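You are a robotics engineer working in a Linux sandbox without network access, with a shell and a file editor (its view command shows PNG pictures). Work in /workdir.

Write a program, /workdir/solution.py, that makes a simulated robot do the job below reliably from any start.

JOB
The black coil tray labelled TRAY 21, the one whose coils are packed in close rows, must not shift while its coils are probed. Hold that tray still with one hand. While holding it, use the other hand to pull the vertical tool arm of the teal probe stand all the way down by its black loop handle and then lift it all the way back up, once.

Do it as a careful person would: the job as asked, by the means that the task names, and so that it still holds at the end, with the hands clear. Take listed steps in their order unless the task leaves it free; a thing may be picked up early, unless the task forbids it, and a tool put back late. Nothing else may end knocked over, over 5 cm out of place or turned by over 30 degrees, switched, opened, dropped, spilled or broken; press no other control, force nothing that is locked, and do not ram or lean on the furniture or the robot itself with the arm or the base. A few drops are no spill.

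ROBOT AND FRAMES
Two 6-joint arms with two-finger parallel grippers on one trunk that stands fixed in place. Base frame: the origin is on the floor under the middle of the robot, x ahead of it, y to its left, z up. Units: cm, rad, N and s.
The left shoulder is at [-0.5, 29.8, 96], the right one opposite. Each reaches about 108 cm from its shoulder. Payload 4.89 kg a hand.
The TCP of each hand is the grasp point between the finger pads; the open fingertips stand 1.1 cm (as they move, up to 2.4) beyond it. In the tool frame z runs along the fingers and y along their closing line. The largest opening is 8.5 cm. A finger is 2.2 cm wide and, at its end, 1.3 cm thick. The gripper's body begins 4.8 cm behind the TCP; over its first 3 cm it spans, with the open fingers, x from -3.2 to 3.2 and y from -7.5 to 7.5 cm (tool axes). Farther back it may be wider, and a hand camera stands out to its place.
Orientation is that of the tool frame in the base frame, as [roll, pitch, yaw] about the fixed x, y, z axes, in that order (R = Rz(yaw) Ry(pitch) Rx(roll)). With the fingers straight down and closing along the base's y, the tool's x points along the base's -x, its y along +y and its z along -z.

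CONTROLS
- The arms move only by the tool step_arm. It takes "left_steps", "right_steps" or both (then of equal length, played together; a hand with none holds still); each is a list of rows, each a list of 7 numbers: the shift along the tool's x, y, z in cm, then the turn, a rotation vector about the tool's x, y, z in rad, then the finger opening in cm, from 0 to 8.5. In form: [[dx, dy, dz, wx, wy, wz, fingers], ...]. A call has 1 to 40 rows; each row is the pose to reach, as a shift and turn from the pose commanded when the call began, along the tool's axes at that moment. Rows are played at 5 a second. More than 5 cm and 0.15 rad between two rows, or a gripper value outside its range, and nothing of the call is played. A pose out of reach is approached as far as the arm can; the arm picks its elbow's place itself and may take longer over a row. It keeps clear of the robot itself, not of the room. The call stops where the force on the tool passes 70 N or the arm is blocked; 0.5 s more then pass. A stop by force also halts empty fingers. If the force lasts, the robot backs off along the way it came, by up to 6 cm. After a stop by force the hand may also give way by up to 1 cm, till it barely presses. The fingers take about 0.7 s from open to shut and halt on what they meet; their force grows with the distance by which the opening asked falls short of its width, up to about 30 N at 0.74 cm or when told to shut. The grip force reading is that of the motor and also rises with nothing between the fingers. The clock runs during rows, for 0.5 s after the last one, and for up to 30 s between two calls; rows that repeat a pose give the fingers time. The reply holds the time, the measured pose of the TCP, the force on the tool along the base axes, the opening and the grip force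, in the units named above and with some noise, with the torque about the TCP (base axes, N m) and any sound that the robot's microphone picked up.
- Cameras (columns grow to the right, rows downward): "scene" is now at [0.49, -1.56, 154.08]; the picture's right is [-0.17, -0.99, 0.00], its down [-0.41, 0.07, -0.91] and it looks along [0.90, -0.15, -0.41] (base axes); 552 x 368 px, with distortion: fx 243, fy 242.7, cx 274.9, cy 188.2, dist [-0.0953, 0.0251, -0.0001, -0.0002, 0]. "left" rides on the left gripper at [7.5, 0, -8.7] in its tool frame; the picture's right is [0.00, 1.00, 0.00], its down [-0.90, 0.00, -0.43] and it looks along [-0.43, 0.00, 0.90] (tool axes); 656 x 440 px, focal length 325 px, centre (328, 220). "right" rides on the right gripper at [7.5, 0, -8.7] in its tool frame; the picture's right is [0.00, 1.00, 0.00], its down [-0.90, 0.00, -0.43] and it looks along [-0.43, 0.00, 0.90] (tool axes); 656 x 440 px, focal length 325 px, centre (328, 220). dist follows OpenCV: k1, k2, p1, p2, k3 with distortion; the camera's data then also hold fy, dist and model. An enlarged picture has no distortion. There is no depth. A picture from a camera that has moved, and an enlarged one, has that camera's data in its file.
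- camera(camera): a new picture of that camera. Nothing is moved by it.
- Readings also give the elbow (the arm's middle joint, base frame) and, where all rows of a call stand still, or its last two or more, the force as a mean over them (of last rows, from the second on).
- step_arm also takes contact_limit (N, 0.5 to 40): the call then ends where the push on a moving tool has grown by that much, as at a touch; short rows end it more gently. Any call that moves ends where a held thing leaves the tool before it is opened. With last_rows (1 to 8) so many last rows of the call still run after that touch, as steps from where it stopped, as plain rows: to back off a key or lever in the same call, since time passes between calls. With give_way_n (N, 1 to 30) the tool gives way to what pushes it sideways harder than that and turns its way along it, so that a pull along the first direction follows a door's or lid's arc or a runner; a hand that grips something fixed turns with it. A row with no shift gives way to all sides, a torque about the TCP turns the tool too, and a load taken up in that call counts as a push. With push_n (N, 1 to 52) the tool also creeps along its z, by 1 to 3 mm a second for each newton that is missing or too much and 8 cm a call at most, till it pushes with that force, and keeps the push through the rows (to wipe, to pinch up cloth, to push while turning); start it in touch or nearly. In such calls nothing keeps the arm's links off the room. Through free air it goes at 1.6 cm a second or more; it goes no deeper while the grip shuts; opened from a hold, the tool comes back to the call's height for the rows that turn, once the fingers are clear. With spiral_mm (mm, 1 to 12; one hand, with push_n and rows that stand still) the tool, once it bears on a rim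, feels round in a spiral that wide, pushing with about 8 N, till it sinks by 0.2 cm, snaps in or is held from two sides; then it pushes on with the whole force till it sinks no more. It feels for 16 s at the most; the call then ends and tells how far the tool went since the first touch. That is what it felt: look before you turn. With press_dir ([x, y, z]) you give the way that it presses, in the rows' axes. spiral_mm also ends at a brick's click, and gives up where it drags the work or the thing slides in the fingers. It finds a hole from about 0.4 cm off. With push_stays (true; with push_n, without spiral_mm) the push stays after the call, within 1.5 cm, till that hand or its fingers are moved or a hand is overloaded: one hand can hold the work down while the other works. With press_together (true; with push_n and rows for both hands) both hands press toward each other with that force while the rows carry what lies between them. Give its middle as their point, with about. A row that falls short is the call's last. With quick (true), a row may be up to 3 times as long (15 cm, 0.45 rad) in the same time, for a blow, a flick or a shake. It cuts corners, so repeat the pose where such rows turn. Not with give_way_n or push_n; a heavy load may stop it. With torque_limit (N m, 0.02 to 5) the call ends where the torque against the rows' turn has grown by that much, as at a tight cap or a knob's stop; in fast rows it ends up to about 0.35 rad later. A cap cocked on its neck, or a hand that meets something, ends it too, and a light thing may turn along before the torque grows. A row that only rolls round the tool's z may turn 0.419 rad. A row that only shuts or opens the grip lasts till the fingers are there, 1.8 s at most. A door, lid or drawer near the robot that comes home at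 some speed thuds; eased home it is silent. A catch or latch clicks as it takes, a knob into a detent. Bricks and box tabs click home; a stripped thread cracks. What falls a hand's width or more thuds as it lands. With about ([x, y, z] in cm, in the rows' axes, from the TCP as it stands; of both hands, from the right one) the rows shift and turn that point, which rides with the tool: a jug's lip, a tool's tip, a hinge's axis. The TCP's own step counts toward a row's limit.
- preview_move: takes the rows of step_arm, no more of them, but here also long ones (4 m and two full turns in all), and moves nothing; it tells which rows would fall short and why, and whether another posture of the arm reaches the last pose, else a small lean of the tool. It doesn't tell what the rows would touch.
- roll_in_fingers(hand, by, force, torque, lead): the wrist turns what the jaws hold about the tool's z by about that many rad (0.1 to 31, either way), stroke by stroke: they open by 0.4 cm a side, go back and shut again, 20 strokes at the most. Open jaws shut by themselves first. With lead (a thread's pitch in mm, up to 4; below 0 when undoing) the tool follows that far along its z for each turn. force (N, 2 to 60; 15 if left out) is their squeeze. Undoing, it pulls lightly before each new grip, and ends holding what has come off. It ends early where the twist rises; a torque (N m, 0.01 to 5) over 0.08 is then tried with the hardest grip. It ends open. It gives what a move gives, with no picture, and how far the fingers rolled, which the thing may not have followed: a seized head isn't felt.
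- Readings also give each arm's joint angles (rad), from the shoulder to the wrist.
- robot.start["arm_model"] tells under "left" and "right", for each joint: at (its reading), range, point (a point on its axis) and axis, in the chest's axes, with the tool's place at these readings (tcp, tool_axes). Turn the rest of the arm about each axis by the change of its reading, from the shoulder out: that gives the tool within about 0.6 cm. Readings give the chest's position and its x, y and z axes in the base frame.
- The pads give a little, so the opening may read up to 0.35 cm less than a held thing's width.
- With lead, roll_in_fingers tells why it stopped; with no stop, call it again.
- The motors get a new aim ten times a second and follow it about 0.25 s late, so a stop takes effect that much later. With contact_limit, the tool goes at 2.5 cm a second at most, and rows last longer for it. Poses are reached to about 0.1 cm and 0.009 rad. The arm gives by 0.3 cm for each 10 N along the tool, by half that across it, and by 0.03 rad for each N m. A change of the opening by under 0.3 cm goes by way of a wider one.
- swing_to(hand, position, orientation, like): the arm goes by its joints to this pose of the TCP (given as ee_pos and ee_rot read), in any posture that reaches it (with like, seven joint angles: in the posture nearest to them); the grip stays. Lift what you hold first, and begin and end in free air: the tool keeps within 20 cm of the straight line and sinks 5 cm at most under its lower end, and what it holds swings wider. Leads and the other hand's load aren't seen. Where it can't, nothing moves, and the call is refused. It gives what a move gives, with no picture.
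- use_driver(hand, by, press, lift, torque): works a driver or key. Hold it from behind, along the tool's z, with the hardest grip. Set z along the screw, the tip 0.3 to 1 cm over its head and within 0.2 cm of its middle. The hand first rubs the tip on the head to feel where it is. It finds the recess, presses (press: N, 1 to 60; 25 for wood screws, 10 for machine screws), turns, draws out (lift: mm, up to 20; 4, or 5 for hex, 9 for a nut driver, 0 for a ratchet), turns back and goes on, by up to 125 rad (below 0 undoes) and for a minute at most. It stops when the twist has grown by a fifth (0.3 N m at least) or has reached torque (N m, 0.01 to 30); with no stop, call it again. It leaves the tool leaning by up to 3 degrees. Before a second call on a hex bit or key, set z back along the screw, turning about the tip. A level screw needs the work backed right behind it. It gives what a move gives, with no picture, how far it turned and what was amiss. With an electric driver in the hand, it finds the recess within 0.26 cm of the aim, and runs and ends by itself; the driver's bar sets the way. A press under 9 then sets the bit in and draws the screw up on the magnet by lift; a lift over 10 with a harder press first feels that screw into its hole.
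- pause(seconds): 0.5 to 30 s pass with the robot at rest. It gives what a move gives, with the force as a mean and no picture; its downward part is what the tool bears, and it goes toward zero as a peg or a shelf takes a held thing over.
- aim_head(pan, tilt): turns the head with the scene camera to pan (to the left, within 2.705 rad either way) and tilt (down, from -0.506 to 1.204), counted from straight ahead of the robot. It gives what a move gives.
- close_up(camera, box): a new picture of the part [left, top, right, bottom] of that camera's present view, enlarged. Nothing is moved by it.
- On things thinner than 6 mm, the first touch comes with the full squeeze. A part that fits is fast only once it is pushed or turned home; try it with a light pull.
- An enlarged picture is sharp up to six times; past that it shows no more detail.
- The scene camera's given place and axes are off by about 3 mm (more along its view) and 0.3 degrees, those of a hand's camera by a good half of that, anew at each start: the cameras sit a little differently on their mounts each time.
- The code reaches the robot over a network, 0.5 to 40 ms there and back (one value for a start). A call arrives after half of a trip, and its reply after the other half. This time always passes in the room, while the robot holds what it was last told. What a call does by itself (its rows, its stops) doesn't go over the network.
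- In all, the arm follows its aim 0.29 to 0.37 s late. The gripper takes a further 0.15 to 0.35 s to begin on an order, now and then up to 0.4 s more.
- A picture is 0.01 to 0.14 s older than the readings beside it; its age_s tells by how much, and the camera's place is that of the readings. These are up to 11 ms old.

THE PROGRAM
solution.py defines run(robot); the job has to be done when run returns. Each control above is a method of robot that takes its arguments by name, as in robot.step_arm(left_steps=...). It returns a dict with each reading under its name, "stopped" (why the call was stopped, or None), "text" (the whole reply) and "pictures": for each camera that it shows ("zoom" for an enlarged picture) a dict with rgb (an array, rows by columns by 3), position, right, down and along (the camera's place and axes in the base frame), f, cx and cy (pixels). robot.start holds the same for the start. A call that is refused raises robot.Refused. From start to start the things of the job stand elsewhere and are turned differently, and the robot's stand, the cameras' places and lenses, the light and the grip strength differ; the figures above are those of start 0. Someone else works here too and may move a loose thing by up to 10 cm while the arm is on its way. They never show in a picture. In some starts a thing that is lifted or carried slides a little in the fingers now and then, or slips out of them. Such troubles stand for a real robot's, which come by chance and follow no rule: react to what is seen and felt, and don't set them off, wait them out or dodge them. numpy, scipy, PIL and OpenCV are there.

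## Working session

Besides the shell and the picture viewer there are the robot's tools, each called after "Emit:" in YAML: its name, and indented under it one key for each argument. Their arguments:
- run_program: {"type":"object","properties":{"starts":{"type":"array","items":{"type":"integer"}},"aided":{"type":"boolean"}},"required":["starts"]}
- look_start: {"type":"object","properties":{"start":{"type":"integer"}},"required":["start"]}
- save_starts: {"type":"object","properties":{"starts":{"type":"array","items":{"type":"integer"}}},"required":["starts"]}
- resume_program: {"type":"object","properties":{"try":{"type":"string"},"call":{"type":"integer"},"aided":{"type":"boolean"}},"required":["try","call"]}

Start 0 reads:
time_s: 0.0
left_ee_pos: [37.53, 9.9, 127.01]
left_ee_rot: [3.142, 0.0, -3.142]
left_wrist_force: [1.1, 0.5, -0.1]
left_ft_torque: [-0.04, 0.04, 0.02]
left_width: 8.55
left_grasp_force: 0.1
left_joint angles: [0.492, -0.096, 0.0, 1.332, 1.236, 1.571, 0.492]
left_elbow: [1.92, 43.35, 138.41]
right_ee_pos: [43.39, -19.11, 126.97]
right_ee_rot: [3.142, 0.0, -3.141]
right_wrist_force: [0.1, 0.7, -0.4]
right_ft_torque: [0.0, 0.0, 0.01]
right_width: 8.53
right_grasp_force: 0.0
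right_joint angles: [0.239, -0.124, 0.0, 1.356, 1.232, 1.571, 0.239]
right_elbow: [0.7, -42.55, 138.1]
chest position: [0.0, 0.01, 96.0]
chest axes: [[1.0, 0.0, 0.0], [0.0, 1.0, 0.0], [0.0, 0.0, 1.0]]
head pan, tilt: [-0.171, 0.424]
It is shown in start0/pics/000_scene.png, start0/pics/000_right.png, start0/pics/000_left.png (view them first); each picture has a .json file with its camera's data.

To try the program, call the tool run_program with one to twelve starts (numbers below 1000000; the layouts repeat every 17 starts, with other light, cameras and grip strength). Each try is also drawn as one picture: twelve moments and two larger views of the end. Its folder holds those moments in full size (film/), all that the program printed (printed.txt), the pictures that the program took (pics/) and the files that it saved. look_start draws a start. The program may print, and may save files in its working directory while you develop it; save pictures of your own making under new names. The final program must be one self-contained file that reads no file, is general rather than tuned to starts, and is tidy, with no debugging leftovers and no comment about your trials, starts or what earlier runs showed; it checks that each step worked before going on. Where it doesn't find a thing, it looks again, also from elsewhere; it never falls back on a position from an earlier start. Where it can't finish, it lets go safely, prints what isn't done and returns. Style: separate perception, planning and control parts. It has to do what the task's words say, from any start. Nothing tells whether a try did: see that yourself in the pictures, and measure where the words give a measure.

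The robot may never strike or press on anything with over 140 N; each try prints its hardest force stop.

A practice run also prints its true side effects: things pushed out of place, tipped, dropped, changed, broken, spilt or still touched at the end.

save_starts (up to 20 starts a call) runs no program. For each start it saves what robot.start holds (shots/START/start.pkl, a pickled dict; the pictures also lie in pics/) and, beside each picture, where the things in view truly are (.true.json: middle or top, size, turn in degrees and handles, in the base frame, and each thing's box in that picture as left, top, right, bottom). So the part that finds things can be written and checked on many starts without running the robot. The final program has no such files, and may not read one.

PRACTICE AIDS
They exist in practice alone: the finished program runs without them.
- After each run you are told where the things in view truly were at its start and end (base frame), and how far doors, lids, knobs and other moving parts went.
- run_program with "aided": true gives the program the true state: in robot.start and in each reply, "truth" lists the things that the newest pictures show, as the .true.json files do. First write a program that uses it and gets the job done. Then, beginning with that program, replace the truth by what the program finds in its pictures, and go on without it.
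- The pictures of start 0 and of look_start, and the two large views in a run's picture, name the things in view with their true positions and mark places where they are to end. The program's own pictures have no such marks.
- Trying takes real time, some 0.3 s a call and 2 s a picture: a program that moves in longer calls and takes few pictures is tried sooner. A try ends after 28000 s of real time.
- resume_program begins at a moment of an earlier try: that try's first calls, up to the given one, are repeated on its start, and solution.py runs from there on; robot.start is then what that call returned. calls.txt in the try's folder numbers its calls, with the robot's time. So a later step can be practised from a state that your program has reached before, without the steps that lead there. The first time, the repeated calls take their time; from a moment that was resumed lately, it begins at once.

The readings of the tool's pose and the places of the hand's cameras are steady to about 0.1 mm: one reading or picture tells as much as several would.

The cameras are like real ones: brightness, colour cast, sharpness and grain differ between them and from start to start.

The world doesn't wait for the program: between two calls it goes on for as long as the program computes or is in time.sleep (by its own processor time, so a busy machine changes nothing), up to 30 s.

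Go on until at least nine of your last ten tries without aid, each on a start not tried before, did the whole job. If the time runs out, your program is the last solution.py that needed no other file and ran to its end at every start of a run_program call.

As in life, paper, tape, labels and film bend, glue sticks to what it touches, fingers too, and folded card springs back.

```bash
cd /workdir; ls -laR . | head -50; cat start0/pics/*.json
```

```text
.:
total 16
drwxr-xr-x  4 agent agent 4096 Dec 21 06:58 .
drwxr-xr-x 22 root  root  4096 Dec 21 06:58 ..
drwxr-xr-x  2 agent agent 4096 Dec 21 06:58 pics
drwxr-xr-x  3 agent agent 4096 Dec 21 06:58 start0

./pics:
total 8
drwxr-xr-x 2 agent agent 4096 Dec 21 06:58 .
drwxr-xr-x 4 agent agent 4096 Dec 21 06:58 ..

./start0:
total 12
drwxr-xr-x 3 agent agent 4096 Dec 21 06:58 .
drwxr-xr-x 4 agent agent 4096 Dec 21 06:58 ..
drwxr-xr-x 2 agent agent 4096 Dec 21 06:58 pics

./start0/pics:
total 896
drwxr-xr-x 2 agent agent   4096 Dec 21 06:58 .
drwxr-xr-x 3 agent agent   4096 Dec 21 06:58 ..
-rw-r--r-- 1 agent agent    189 Jan  1  1970 000_left.json
-rw-r--r-- 1 agent agent 306369 Jan  1  1970 000_left.png
-rw-r--r-- 1 agent agent    189 Jan  1  1970 000_right.json
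-rw-r--r-- 1 agent agent 308185 Jan  1  1970 000_right.png
-rw-r--r-- 1 agent agent    276 Jan  1  1970 000_scene.json
-rw-r--r-- 1 agent agent 277496 Jan  1  1970 000_scene.png
{"position": [30.12, 9.92, 135.79], "right": [0.0013, 1.0, 0.0006], "down": [0.9029, -0.0015, 0.4298], "along": [0.4298, -0.0, -0.9029], "f": 325.1, "cx": 328.0, "cy": 220.0, "age_s": 0.03}{"position": [35.87, -19.17, 135.72], "right": [0.0014, 1.0, 0.0007], "down": [0.903, -0.0016, 0.4298], "along": [0.4298, 0.0, -0.903], "f": 325.1, "cx": 328.0, "cy": 220.0, "age_s": 0.043}{"position": [0.49, -1.56, 154.08], "right": [-0.1695, -0.9855, 0.0], "down": [-0.4054, 0.0697, -0.9115], "along": [0.8983, -0.1545, -0.4114], "f": 243.0, "cx": 274.9, "cy": 188.2, "fy": 242.7, "dist": [-0.0953, 0.0251, -0.0001, -0.0002, 0], "model": "radial", "age_s": 0.044}
```

View /workdir/start0/pics/000_scene.png

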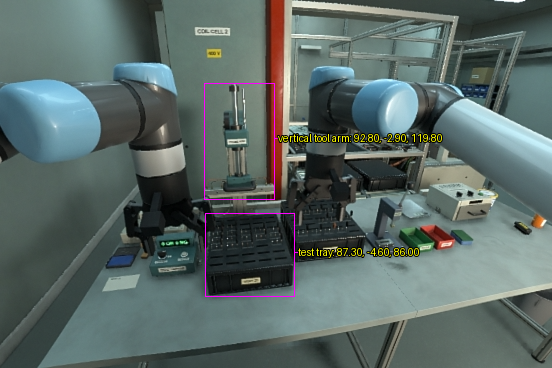

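View /workdir/start0/pics/000_right.png

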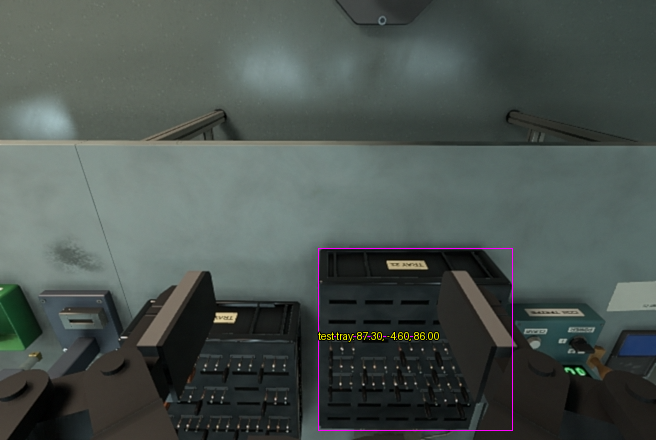

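View /workdir/start0/pics/000_left.png

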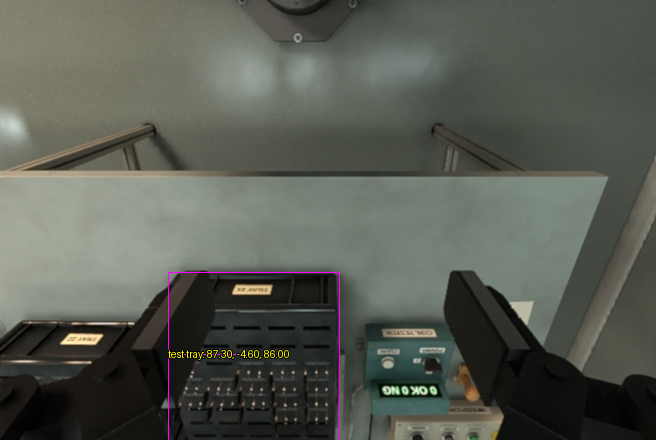

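Emit:
save_starts:
  starts: [0,1,2,3,4,5,6,7,8,9,10,11,12,13,14,15,16]

```text
shots/0: start.pkl, pics/000_scene.true.json, pics/000_right.true.json, pics/000_left.true.json
shots/1: start.pkl, pics/000_scene.true.json, pics/000_right.true.json, pics/000_left.true.json
shots/2: start.pkl, pics/000_scene.true.json, pics/000_right.true.json, pics/000_left.true.json
shots/3: start.pkl, pics/000_scene.true.json, pics/000_right.true.json, pics/000_left.true.json
shots/4: start.pkl, pics/000_scene.true.json, pics/000_right.true.json, pics/000_left.true.json
shots/5: start.pkl, pics/000_scene.true.json, pics/000_right.true.json, pics/000_left.true.json
shots/6: start.pkl, pics/000_scene.true.json, pics/000_right.true.json, pics/000_left.true.json
shots/7: start.pkl, pics/000_scene.true.json, pics/000_right.true.json, pics/000_left.true.json
shots/8: start.pkl, pics/000_scene.true.json, pics/000_right.true.json, pics/000_left.true.json
shots/9: start.pkl, pics/000_scene.true.json, pics/000_right.true.json, pics/000_left.true.json
shots/10: start.pkl, pics/000_scene.true.json, pics/000_right.true.json, pics/000_left.true.json
shots/11: start.pkl, pics/000_scene.true.json, pics/000_right.true.json, pics/000_left.true.json
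shots/12: start.pkl, pics/000_scene.true.json, pics/000_right.true.json, pics/000_left.true.json
shots/13: start.pkl, pics/000_scene.true.json, pics/000_right.true.json, pics/000_left.true.json
shots/14: start.pkl, pics/000_scene.true.json, pics/000_right.true.json, pics/000_left.true.json
shots/15: start.pkl, pics/000_scene.true.json, pics/000_right.true.json, pics/000_left.true.json
shots/16: start.pkl, pics/000_scene.true.json, pics/000_right.true.json, pics/000_left.true.json
```

Emit:
look_start:
  start: 1

```text
time_s: 0.0
left_ee_pos: [35.96, 14.59, 134.17]
left_ee_rot: [-3.142, 0.0, 3.141]
left_wrist_force: [-0.7, 0.1, -0.1]
left_ft_torque: [-0.01, -0.03, -0.01]
left_width: 8.51
left_grasp_force: 0.0
left_joint angles: [0.405, -0.124, 0.0, 1.152, 1.03, 1.571, 0.405]
left_elbow: [0.81, 43.55, 138.41]
right_ee_pos: [43.03, -19.93, 126.99]
right_ee_rot: [3.141, 0.0, -3.141]
right_wrist_force: [0.7, 0.2, 0.2]
right_ft_torque: [0.01, -0.01, -0.01]
right_width: 8.51
right_grasp_force: 0.0
right_joint angles: [0.222, -0.141, 0.0, 1.37, 1.23, 1.571, 0.222]
right_elbow: [0.04, -42.64, 138.15]
chest position: [-0.0, 0.0, 96.02]
chest axes: [[1.0, 0.0, 0.0], [0.0, 1.0, 0.0], [0.0, 0.0, 1.0]]
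head pan, tilt: [-0.166, 0.386]
pictures: runs/002_start1/pics/000_scene.png, runs/002_start1/pics/000_right.png, runs/002_start1/pics/000_left.png
```

```bash
cd /workdir; ls -R shots/0 runs; for i in $(seq 0 16); do echo $i; cat shots/$i/pics/000_scene.true.json; echo; done; python3 -c "
import pickle
d=pickle.load(open('shots/0/start.pkl','rb'))
for k,v in d.items():
    if k!='pictures': print(k,repr(v))
print({k:(v if k!='rgb' else v.shape) for k,v in d['pictures']['scene'].items()})
"; nproc; python3 -c "import cv2,scipy,numpy;print(cv2.__version__,scipy.__version__,numpy.__version__)"; pip list 2>/dev/null
```

```text
runs:
002_start1

runs/002_start1:
pics

runs/002_start1/pics:
000_left.json
000_left.png
000_right.json
000_right.png
000_scene.json
000_scene.png

shots/0:
pics
start.pkl

shots/0/pics:
000_left.json
000_left.png
000_left.true.json
000_right.json
000_right.png
000_right.true.json
000_scene.json
000_scene.png
000_scene.true.json
0
{"time_s": 0.0, "things": [{"name": "test tray", "centre": [87.3, -4.6, 86.0], "size": [32.6, 38.4, 12.0], "yaw": -90.0, "tilt": 0, "foot_top_z": [80.0, 92.0], "box": [205, 213, 294, 296]}, {"name": "vertical tool arm", "centre": [92.8, -2.9, 119.8], "handles": [[85.6, -2.8, 116.0]], "moves": "slides", "axis": [0.0, 0.0, -1.0], "now": 0.0, "shut_open": [0.0, 11.4], "box": [204, 83, 274, 199]}]}
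1
{"time_s": 0.0, "things": [{"name": "test tray", "centre": [88.2, -10.3, 86.0], "size": [32.6, 38.4, 12.0], "yaw": -87.0, "tilt": 0, "foot_top_z": [80.0, 92.0], "box": [218, 224, 314, 315]}, {"name": "vertical tool arm", "centre": [92.8, -7.9, 119.8], "handles": [[85.6, -7.8, 116.0]], "moves": "slides", "axis": [0.0, 0.0, -1.0], "now": 0.0, "shut_open": [0.0, 11.4], "box": [213, 88, 287, 211]}]}
2
{"time_s": 0.0, "things": [{"name": "test tray", "centre": [68.5, -9.5, 86.0], "size": [32.6, 38.4, 12.0], "yaw": -93.0, "tilt": 0, "foot_top_z": [80.0, 92.0], "box": [251, 220, 377, 338]}, {"name": "vertical tool arm", "centre": [82.8, -7.9, 119.8], "handles": [[75.6, -7.8, 116.0]], "moves": "slides", "axis": [0.0, 0.0, -1.0], "now": 0.0, "shut_open": [0.0, 11.4], "box": [262, 39, 351, 188]}, {"name": "coil part", "centre": [61.2, -21.1, 94.1], "size": [4.6, 1.7, 6.7], "yaw": -93.0, "tilt": 0, "foot_top_z": [90.8, 97.5], "box": [345, 260, 363, 276]}, {"name": "coil part", "centre": [65.6, -21.4, 94.1], "size": [4.6, 1.7, 6.7], "yaw": -93.0, "tilt": 0, "foot_top_z": [90.8, 97.5], "box": [342, 249, 361, 265]}]}
3
{"time_s": 0.0, "things": [{"name": "test tray", "centre": [93.4, -15.1, 86.0], "size": [32.6, 38.4, 12.0], "yaw": -86.0, "tilt": 0, "foot_top_z": [80.0, 92.0], "box": [167, 207, 280, 314]}, {"name": "vertical tool arm", "centre": [87.8, -12.9, 119.8], "handles": [[80.6, -12.8, 116.0]], "moves": "slides", "axis": [0.0, 0.0, -1.0], "now": 0.0, "shut_open": [0.0, 11.4], "box": [161, 52, 252, 209]}]}
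4
{"time_s": 0.0, "things": [{"name": "test tray", "centre": [90.0, -9.0, 86.0], "size": [32.6, 38.4, 12.0], "yaw": -90.0, "tilt": 0, "foot_top_z": [80.0, 92.0], "box": [255, 199, 348, 276]}, {"name": "vertical tool arm", "centre": [82.8, -7.9, 119.8], "handles": [[75.6, -7.8, 116.0]], "moves": "slides", "axis": [0.0, 0.0, -1.0], "now": 0.0, "shut_open": [0.0, 11.4], "box": [266, 57, 340, 193]}]}
5
{"time_s": 0.0, "things": [{"name": "test tray", "centre": [95.0, -14.0, 86.0], "size": [32.6, 38.4, 12.0], "yaw": -90.0, "tilt": 0, "foot_top_z": [80.0, 92.0], "box": [259, 236, 343, 310]}, {"name": "vertical tool arm", "centre": [87.8, -12.9, 119.8], "handles": [[80.6, -12.8, 116.0]], "moves": "slides", "axis": [0.0, 0.0, -1.0], "now": 0.0, "shut_open": [0.0, 11.4], "box": [261, 117, 333, 231]}]}
6
{"time_s": 0.0, "things": [{"name": "test tray", "centre": [87.0, -14.9, 86.0], "size": [32.6, 38.4, 12.0], "yaw": 88.0, "tilt": 0, "foot_top_z": [80.0, 92.0], "box": [273, 235, 367, 317]}, {"name": "vertical tool arm", "centre": [87.8, -12.9, 119.8], "handles": [[80.6, -12.8, 116.0]], "moves": "slides", "axis": [0.0, 0.0, -1.0], "now": 0.0, "shut_open": [0.0, 11.4], "box": [275, 104, 349, 221]}]}
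7
{"time_s": 0.0, "things": [{"name": "test tray", "centre": [90.0, -14.0, 86.0], "size": [32.6, 38.4, 12.0], "yaw": -90.0, "tilt": 0, "foot_top_z": [80.0, 92.0], "box": [169, 226, 275, 332]}, {"name": "vertical tool arm", "centre": [82.8, -12.9, 119.8], "handles": [[75.6, -12.8, 116.0]], "moves": "slides", "axis": [0.0, 0.0, -1.0], "now": 0.0, "shut_open": [0.0, 11.4], "box": [163, 78, 255, 233]}]}
8
{"time_s": 0.0, "things": [{"name": "test tray", "centre": [90.0, -4.0, 86.0], "size": [32.6, 38.4, 12.0], "yaw": -90.0, "tilt": 0, "foot_top_z": [80.0, 92.0], "box": [278, 215, 371, 302]}, {"name": "vertical tool arm", "centre": [82.8, -2.9, 119.8], "handles": [[75.6, -2.8, 116.0]], "moves": "slides", "axis": [0.0, 0.0, -1.0], "now": 0.0, "shut_open": [0.0, 11.4], "box": [284, 80, 367, 215]}]}
9
{"time_s": 0.0, "things": [{"name": "test tray", "centre": [100.0, -9.0, 86.0], "size": [32.6, 38.4, 12.0], "yaw": -90.0, "tilt": 0, "foot_top_z": [80.0, 92.0], "box": [283, 238, 386, 328]}, {"name": "vertical tool arm", "centre": [92.8, -7.9, 119.8], "handles": [[85.6, -7.8, 116.0]], "moves": "slides", "axis": [0.0, 0.0, -1.0], "now": 0.0, "shut_open": [0.0, 11.4], "box": [288, 94, 377, 233]}]}
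10
{"time_s": 0.0, "things": [{"name": "test tray", "centre": [95.0, -9.0, 86.0], "size": [32.6, 38.4, 12.0], "yaw": -90.0, "tilt": 0, "foot_top_z": [80.0, 92.0], "box": [177, 224, 280, 324]}, {"name": "vertical tool arm", "centre": [87.8, -7.9, 119.8], "handles": [[80.6, -7.8, 116.0]], "moves": "slides", "axis": [0.0, 0.0, -1.0], "now": 0.0, "shut_open": [0.0, 11.4], "box": [171, 76, 264, 226]}]}
11
{"time_s": 0.0, "things": [{"name": "test tray", "centre": [100.0, -4.0, 86.0], "size": [32.6, 38.4, 12.0], "yaw": -90.0, "tilt": 0, "foot_top_z": [80.0, 92.0], "box": [273, 217, 356, 291]}, {"name": "vertical tool arm", "centre": [92.8, -2.9, 119.8], "handles": [[85.6, -2.8, 116.0]], "moves": "slides", "axis": [0.0, 0.0, -1.0], "now": 0.0, "shut_open": [0.0, 11.4], "box": [278, 99, 350, 214]}]}
12
{"time_s": 0.0, "things": [{"name": "test tray", "centre": [100.0, -9.0, 86.0], "size": [32.6, 38.4, 12.0], "yaw": -90.0, "tilt": 0, "foot_top_z": [80.0, 92.0], "box": [234, 209, 336, 294]}, {"name": "vertical tool arm", "centre": [92.8, -7.9, 119.8], "handles": [[85.6, -7.8, 116.0]], "moves": "slides", "axis": [0.0, 0.0, -1.0], "now": 0.0, "shut_open": [0.0, 11.4], "box": [234, 55, 324, 201]}]}
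13
{"time_s": 0.0, "things": [{"name": "test tray", "centre": [95.0, -9.0, 86.0], "size": [32.6, 38.4, 12.0], "yaw": -90.0, "tilt": 0, "foot_top_z": [80.0, 92.0], "box": [242, 207, 327, 281]}, {"name": "vertical tool arm", "centre": [87.8, -7.9, 119.8], "handles": [[80.6, -7.8, 116.0]], "moves": "slides", "axis": [0.0, 0.0, -1.0], "now": 0.0, "shut_open": [0.0, 11.4], "box": [242, 81, 312, 203]}]}
14
{"time_s": 0.0, "things": [{"name": "test tray", "centre": [100.0, -4.0, 86.0], "size": [32.6, 38.4, 12.0], "yaw": -90.0, "tilt": 0, "foot_top_z": [80.0, 92.0], "box": [274, 224, 361, 301]}, {"name": "vertical tool arm", "centre": [92.8, -2.9, 119.8], "handles": [[85.6, -2.8, 116.0]], "moves": "slides", "axis": [0.0, 0.0, -1.0], "now": 0.0, "shut_open": [0.0, 11.4], "box": [279, 101, 354, 220]}]}
15
{"time_s": 0.0, "things": [{"name": "test tray", "centre": [95.0, -9.0, 86.0], "size": [32.6, 38.4, 12.0], "yaw": -90.0, "tilt": 0, "foot_top_z": [80.0, 92.0], "box": [228, 229, 321, 312]}, {"name": "vertical tool arm", "centre": [87.8, -7.9, 119.8], "handles": [[80.6, -7.8, 116.0]], "moves": "slides", "axis": [0.0, 0.0, -1.0], "now": 0.0, "shut_open": [0.0, 11.4], "box": [228, 97, 308, 226]}]}
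16
{"time_s": 0.0, "things": [{"name": "test tray", "centre": [100.0, -4.0, 86.0], "size": [32.6, 38.4, 12.0], "yaw": -90.0, "tilt": 0, "foot_top_z": [80.0, 92.0], "box": [278, 236, 377, 325]}, {"name": "vertical tool arm", "centre": [92.8, -2.9, 119.8], "handles": [[85.6, -2.8, 116.0]], "moves": "slides", "axis": [0.0, 0.0, -1.0], "now": 0.0, "shut_open": [0.0, 11.4], "box": [285, 98, 370, 233]}]}
stopped None
text 'time_s: 0.0\nleft_ee_pos: [37.53, 9.9, 127.01]\nleft_ee_rot: [3.142, 0.0, -3.142]\nleft_wrist_force: [1.1, 0.5, -0.1]\nleft_ft_torque: [-0.04, 0.04, 0.02]\nleft_width: 8.55\nleft_grasp_force: 0.1\nleft_joint angles: [0.492, -0.096, 0.0, 1.332, 1.236, 1.571, 0.492]\nleft_elbow: [1.92, 43.35, 138.41]\nright_ee_pos: [43.39, -19.11, 126.97]\nright_ee_rot: [3.142, 0.0, -3.141]\nright_wrist_force: [0.1, 0.7, -0.4]\nright_ft_torque: [0.0, 0.0, 0.01]\nright_width: 8.53\nright_grasp_force: 0.0\nright_joint angles: [0.239, -0.124, 0.0, 1.356, 1.232, 1.571, 0.239]\nright_elbow: [0.7, -42.55, 138.1]\nchest position: [0.0, 0.01, 96.0]\nchest axes: [[1.0, 0.0, 0.0], [0.0, 1.0, 0.0], [0.0, 0.0, 1.0]]\nhead pan, tilt: [-0.171, 0.424]'
time_s 0.0
left_ee_pos [37.53, 9.9, 127.01]
left_ee_rot [3.142, 0.0, -3.142]
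left_wrist_force [1.1, 0.5, -0.1]
left_ft_torque [-0.04, 0.04, 0.02]
left_width 8.55
left_grasp_force 0.1
left_joint angles [0.492, -0.096, 0.0, 1.332, 1.236, 1.571, 0.492]
left_elbow [1.92, 43.35, 138.41]
right_ee_pos [43.39, -19.11, 126.97]
right_ee_rot [3.142, 0.0, -3.141]
right_wrist_force [0.1, 0.7, -0.4]
right_ft_torque [0.0, 0.0, 0.01]
right_width 8.53
right_grasp_force 0.0
right_joint angles [0.239, -0.124, 0.0, 1.356, 1.232, 1.571, 0.239]
right_elbow [0.7, -42.55, 138.1]
chest position [0.0, 0.01, 96.0]
chest axes [[1.0, 0.0, 0.0], [0.0, 1.0, 0.0], [0.0, 0.0, 1.0]]
head pan, tilt [-0.171, 0.424]
arm_model {'left': {'at': [0.49201, -0.09582, 0.0, 1.33134, 1.23552, 1.5708, 0.49201], 'range': [[-2.96706, 2.96706], [-1.65806, 1.95477], [0.0, 0.0], [0.03491, 2.86234], [-1.15192, 4.76475], [-2.96706, 2.96706], [-3.05433, 3.05433]], 'point': [[6.0, 42.0, 0.0], [-0.52, 29.84, 0.0], [-0.52, 29.84, 0.0], [2.09, 43.3, 42.31], [34.71, 25.82, 55.2], [28.71, 14.62, 55.2], [37.53, 9.9, 45.2]], 'axis': [[0.0, 0.0, -1.0], [0.4724, 0.8814, 0.0], [0.0, 0.0, 0.0], [0.4724, 0.8814, 0.0], [-0.4724, -0.8814, 0.0], [0.8814, -0.4724, 0.0], [0.0, 0.0001, 1.0]], 'slides': [False, False, False, False, False, False, False], 'tcp': [37.53, 9.9, 31.0], 'tool_axes': [[-1.0, 0.0, 0.0], [0.0, 1.0, -0.0001], [0.0, -0.0001, -1.0]]}, 'right': {'at': [0.23841, -0.12357, 0.0, 1.35612, 1.23238, 1.5708, 0.23841], 'range': [[-2.96706, 2.96706], [-1.65806, 1.95477], [0.0, 0.0], [0.03491, 2.86234], [-1.15192, 4.76475], [-2.96706, 2.96706], [-3.05433, 3.05433]], 'point': [[6.0, -42.0, 0.0], [2.74, -28.59, 0.0], [2.74, -28.59, 0.0], [0.74, -42.56, 42.18], [36.67, -33.83, 55.19], [33.68, -21.49, 55.19], [43.39, -19.12, 45.19]], 'axis': [[0.0, 0.0, 1.0], [-0.2361, 0.9717, 0.0], [0.0, 0.0, 0.0], [-0.2361, 0.9717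, 0.0], [0.2361, -0.9717, 0.0], [-0.9717, -0.2361, 0.0], [0.0, 0.0, -1.0]], 'slides': [False, False, False, False, False, False, False], 'tcp': [43.39, -19.12, 30.98], 'tool_axes': [[-1.0, 0.0, 0.0], [0.0, 1.0, 0.0], [0.0, 0.0, -1.0]]}}
{'position': array([  0.49,  -1.56, 154.08]), 'right': array([-0.1695, -0.9855,  0.    ]), 'down': array([-0.4054,  0.0697, -0.9115]), 'along': array([ 0.8983, -0.1545, -0.4114]), 'f': 243.0, 'cx': 274.9, 'cy': 188.2, 'fy': 242.7, 'dist': array([-0.0953,  0.0251, -0.0001, -0.0002,  0.    ]), 'model': 'radial', 'age_s': 0.044, 'rgb': (368, 552, 3)}
2
4.12.0 1.16.1 2.3.5
```

```bash
cd /workdir; mkdir -p work; cat > work/mont.py <<'E'
import cv2,numpy as np,sys
def mont(files,out,cols,scale=1.0):
    ims=[cv2.imread(f) for f in files]
    h=max(i.shape[0] for i in ims); w=max(i.shape[1] for i in ims)
    rows=(len(ims)+cols-1)//cols
    M=np.zeros((rows*h,cols*w,3),np.uint8)
    for k,i in enumerate(ims):
        M[k//cols*h:k//cols*h+i.shape[0],k%cols*w:k%cols*w+i.shape[1]]=i
    cv2.imwrite(out,cv2.resize(M,None,fx=scale,fy=scale,interpolation=cv2.INTER_AREA if scale<1 else cv2.INTER_CUBIC))
if __name__=='__main__':
    mont(sys.argv[4:],sys.argv[1],int(sys.argv[2]),float(sys.argv[3]))
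E
python3 work/mont.py work/a.png 3 1 $(for i in 0 1 2 3 4 5 6 7 8; do echo shots/$i/pics/000_scene.png; done)
python3 work/mont.py work/b.png 3 1 $(for i in 9 10 11 12 13 14 15 16; do echo shots/$i/pics/000_scene.png; done)
```

```text
(no output)
```

View /workdir/work/a.png

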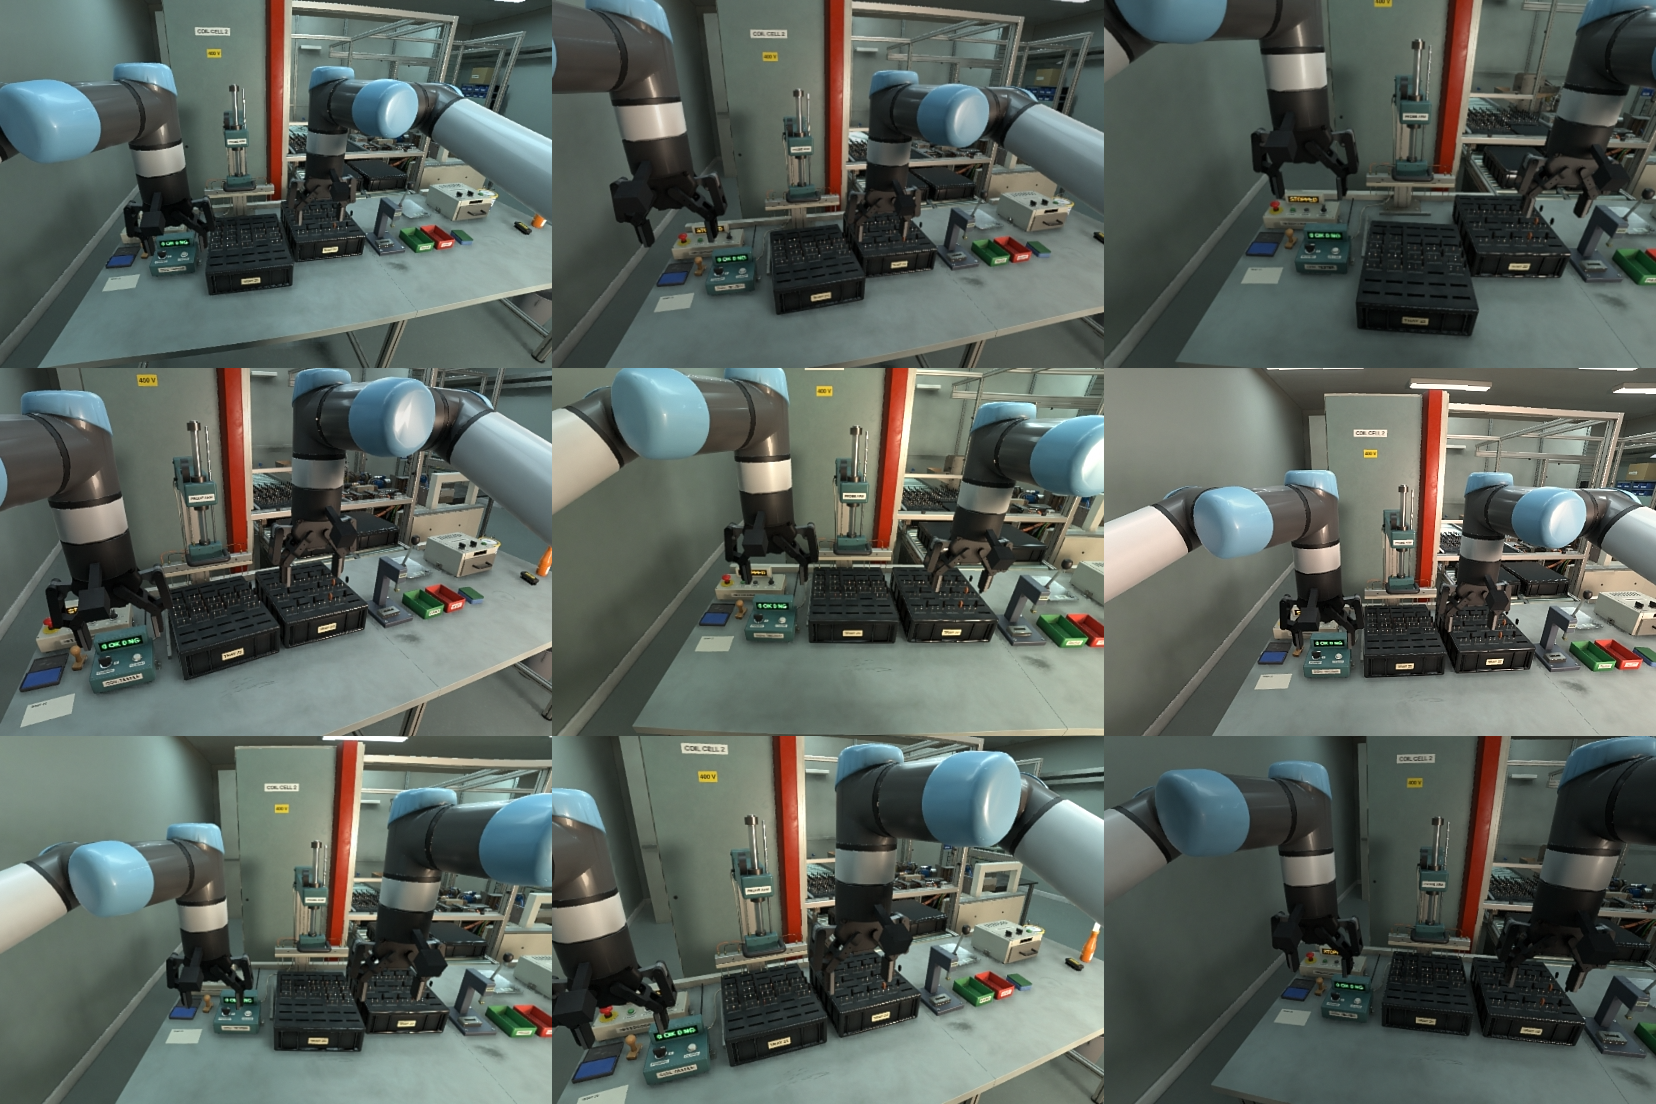

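View /workdir/work/b.png

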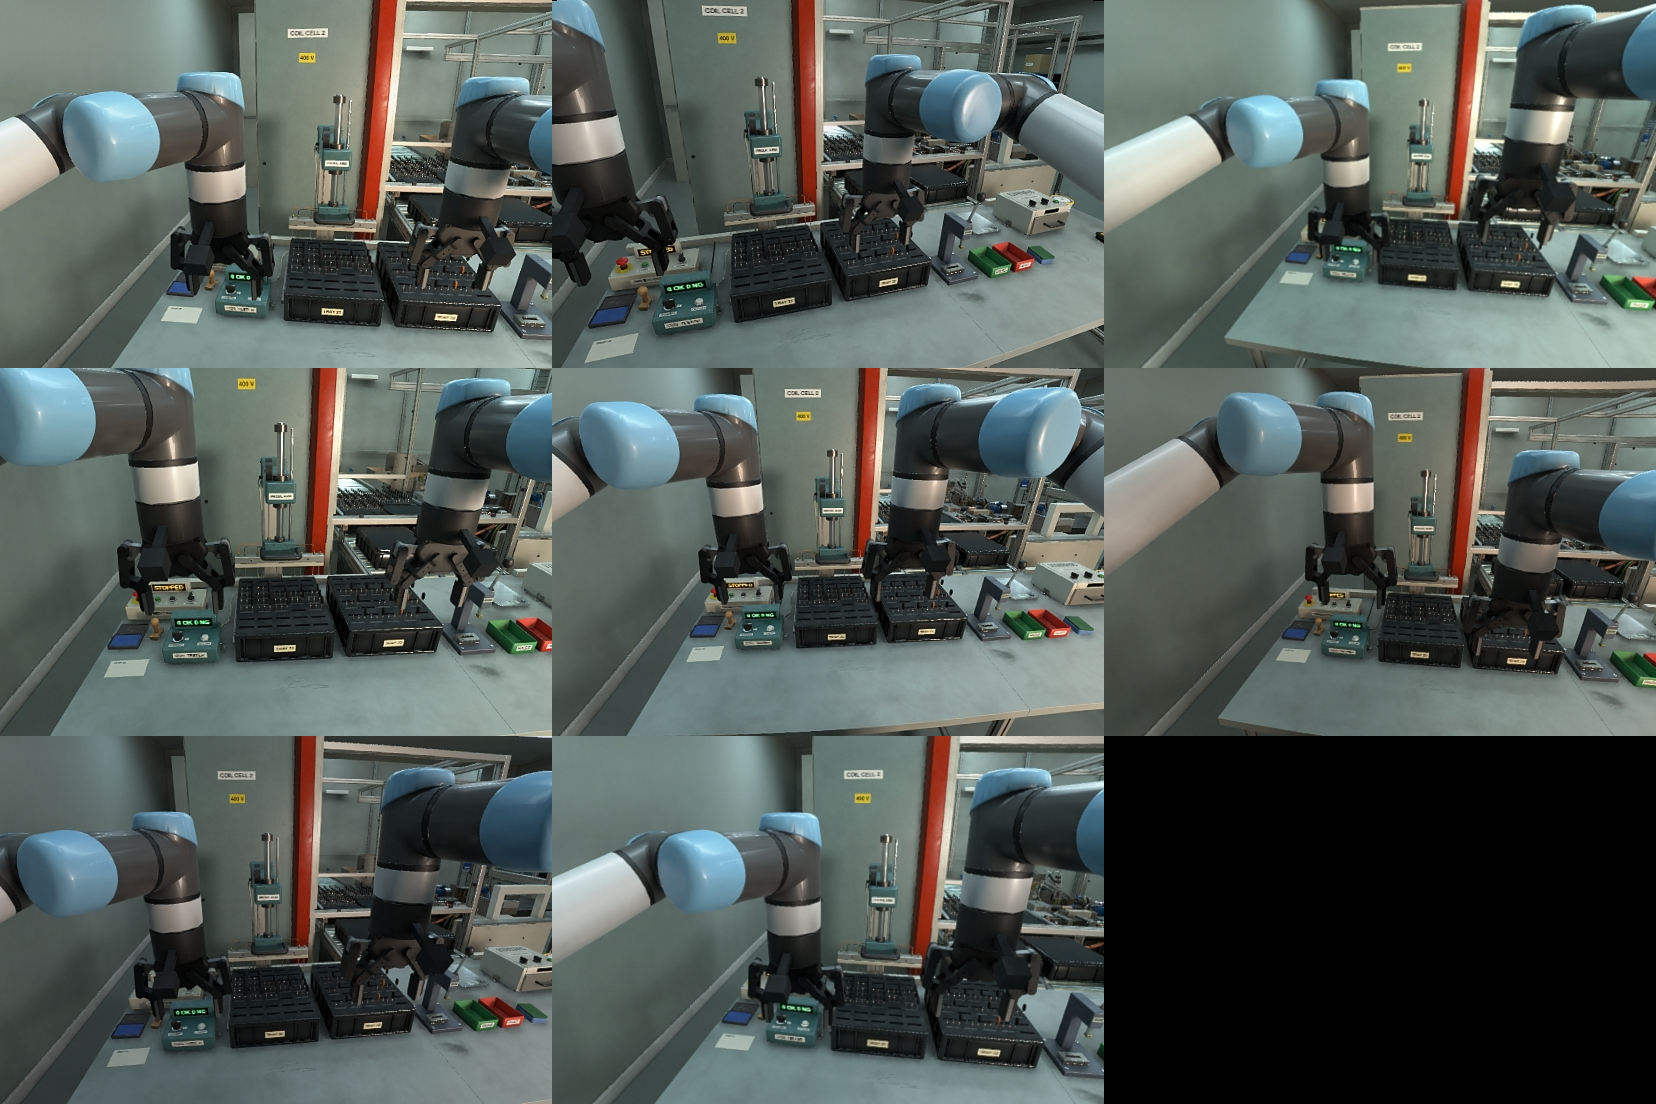

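```bash
cd /workdir; cat > solution.py <<'E'
import numpy as np
def run(robot):
    r=robot.close_up(camera="scene",box=[190,75,290,205])
    print(r['text']); print({k:(v if k!='rgb' else v.shape) for k,v in r['pictures']['zoom'].items()})
    r=robot.close_up(camera="scene",box=[195,155,287,217])
    print({k:(v if k!='rgb' else v.shape) for k,v in r['pictures']['zoom'].items()})
    r=robot.close_up(camera="scene",box=[190,195,370,305])
    print({k:(v if k!='rgb' else v.shape) for k,v in r['pictures']['zoom'].items()})
    print(r.get('truth'))
    r=robot.close_up(camera="right",box=[300,230,530,440])
    print({k:(v if k!='rgb' else v.shape) for k,v in r['pictures']['zoom'].items()})
E
```

```text
(no output)
```

Emit:
run_program:
  starts: [0]
  aided: true

```text
start 0: the program ran to its end; ended at 0 s after 4 calls; force stops 0; side effects: none; picture: runs/003_start0/film.png
truly, at the start (base frame, cm): test tray middle [87.3, -4.6, 86.0], turned -90.0 degrees; vertical tool arm middle [92.8, -2.9, 119.8], slid to 0.0 (shut 0.0, open 11.4)
truly, at the end (base frame, cm): test tray middle [87.3, -4.6, 86.0], turned -90.0 degrees; vertical tool arm middle [92.8, -2.9, 119.8], slid to 0.0 (shut 0.0, open 11.4)
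truly, parts that move: vertical tool arm slides from 0 (shut) to 114 (open) mm: 0 at the start, 0 to 0 on the way, 0 at the end
2.78 times; it has an f, cx and cy of its own
{'position': array([  0.49,  -1.56, 154.08]), 'right': array([-0.1695, -0.9855,  0.    ]), 'down': array([-0.4054,  0.0697, -0.9115]), 'along': array([ 0.8983, -0.1545, -0.4114]), 'f': 675.3, 'cx': 376.2, 'cy': 324.8, 'age_s': 0.037, 'rgb': (372, 552, 3)}
{'position': array([  0.49,  -1.56, 154.08]), 'right': array([-0.1695, -0.9855,  0.    ]), 'down': array([-0.4054,  0.0697, -0.9115]), 'along': array([ 0.8983, -0.1545, -0.4114]), 'f': 1441.4, 'cx': 479.9, 'cy': 199.4, 'age_s': 0.02, 'rgb': (372, 552, 3)}
{'position': array([  0.49,  -1.56, 154.08]), 'right': array([-0.1695, -0.9855,  0.    ]), 'down': array([-0.4054,  0.0697, -0.9115]), 'along': array([ 0.8983, -0.1545, -0.4114]), 'f': 719.9, 'cx': 259.7, 'cy': -3.6, 'age_s': 0.027, 'rgb': (372, 552, 3)}
[{'name': 'test tray', 'centre': [87.3, -4.6, 86.0], 'size': [32.6, 38.4, 12.0], 'yaw': -90.0, 'tilt': 0, 'foot_top_z': [80.0, 92.0]}, {'name': 'vertical tool arm', 'centre': [92.8, -2.9, 119.8], 'handles': [[85.6, -2.8, 116.0]], 'moves': 'slides', 'axis': [0.0, 0.0, -1.0], 'now': 0.0, 'shut_open': [0.0, 11.4]}]
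{'position': array([ 35.88, -19.18, 135.73]), 'right': array([1.3e-03, 1.0e+00, 9.0e-04]), 'down': array([ 0.903 , -0.0016,  0.4298]), 'along': array([ 4.298e-01,  2.000e-04, -9.030e-01]), 'f': 681.2, 'cx': 145.7, 'cy': -21.0, 'age_s': 0.053, 'rgb': (440, 656, 3)}
```

```bash
cd /workdir; ls -R runs/003_start0; cat runs/003_start0/calls.txt; python3 work/mont.py work/a.png 2 1.4 runs/003_start0/pics/00[1-4]*zoom*.png
```

```text
runs/003_start0:
calls.txt
film
film.png
pics
printed.txt
solution.py

runs/003_start0/film:
00_0s.png
01_0s.png
02_0s.png
03_0s.png
04_0s.png
05_0s.png
06_0s.png
07_0s.png
08_0s.png
09_0s.png
10_0s.png
11_0s.png

runs/003_start0/pics:
000_left.json
000_left.png
000_right.json
000_right.png
000_scene.json
000_scene.png
001_zoom.json
001_zoom.png
002_zoom.json
002_zoom.png
003_zoom.json
003_zoom.png
004_zoom.json
004_zoom.png
1 0.1 s close_up
2 0.1 s close_up
3 0.1 s close_up
4 0.2 s close_up
```

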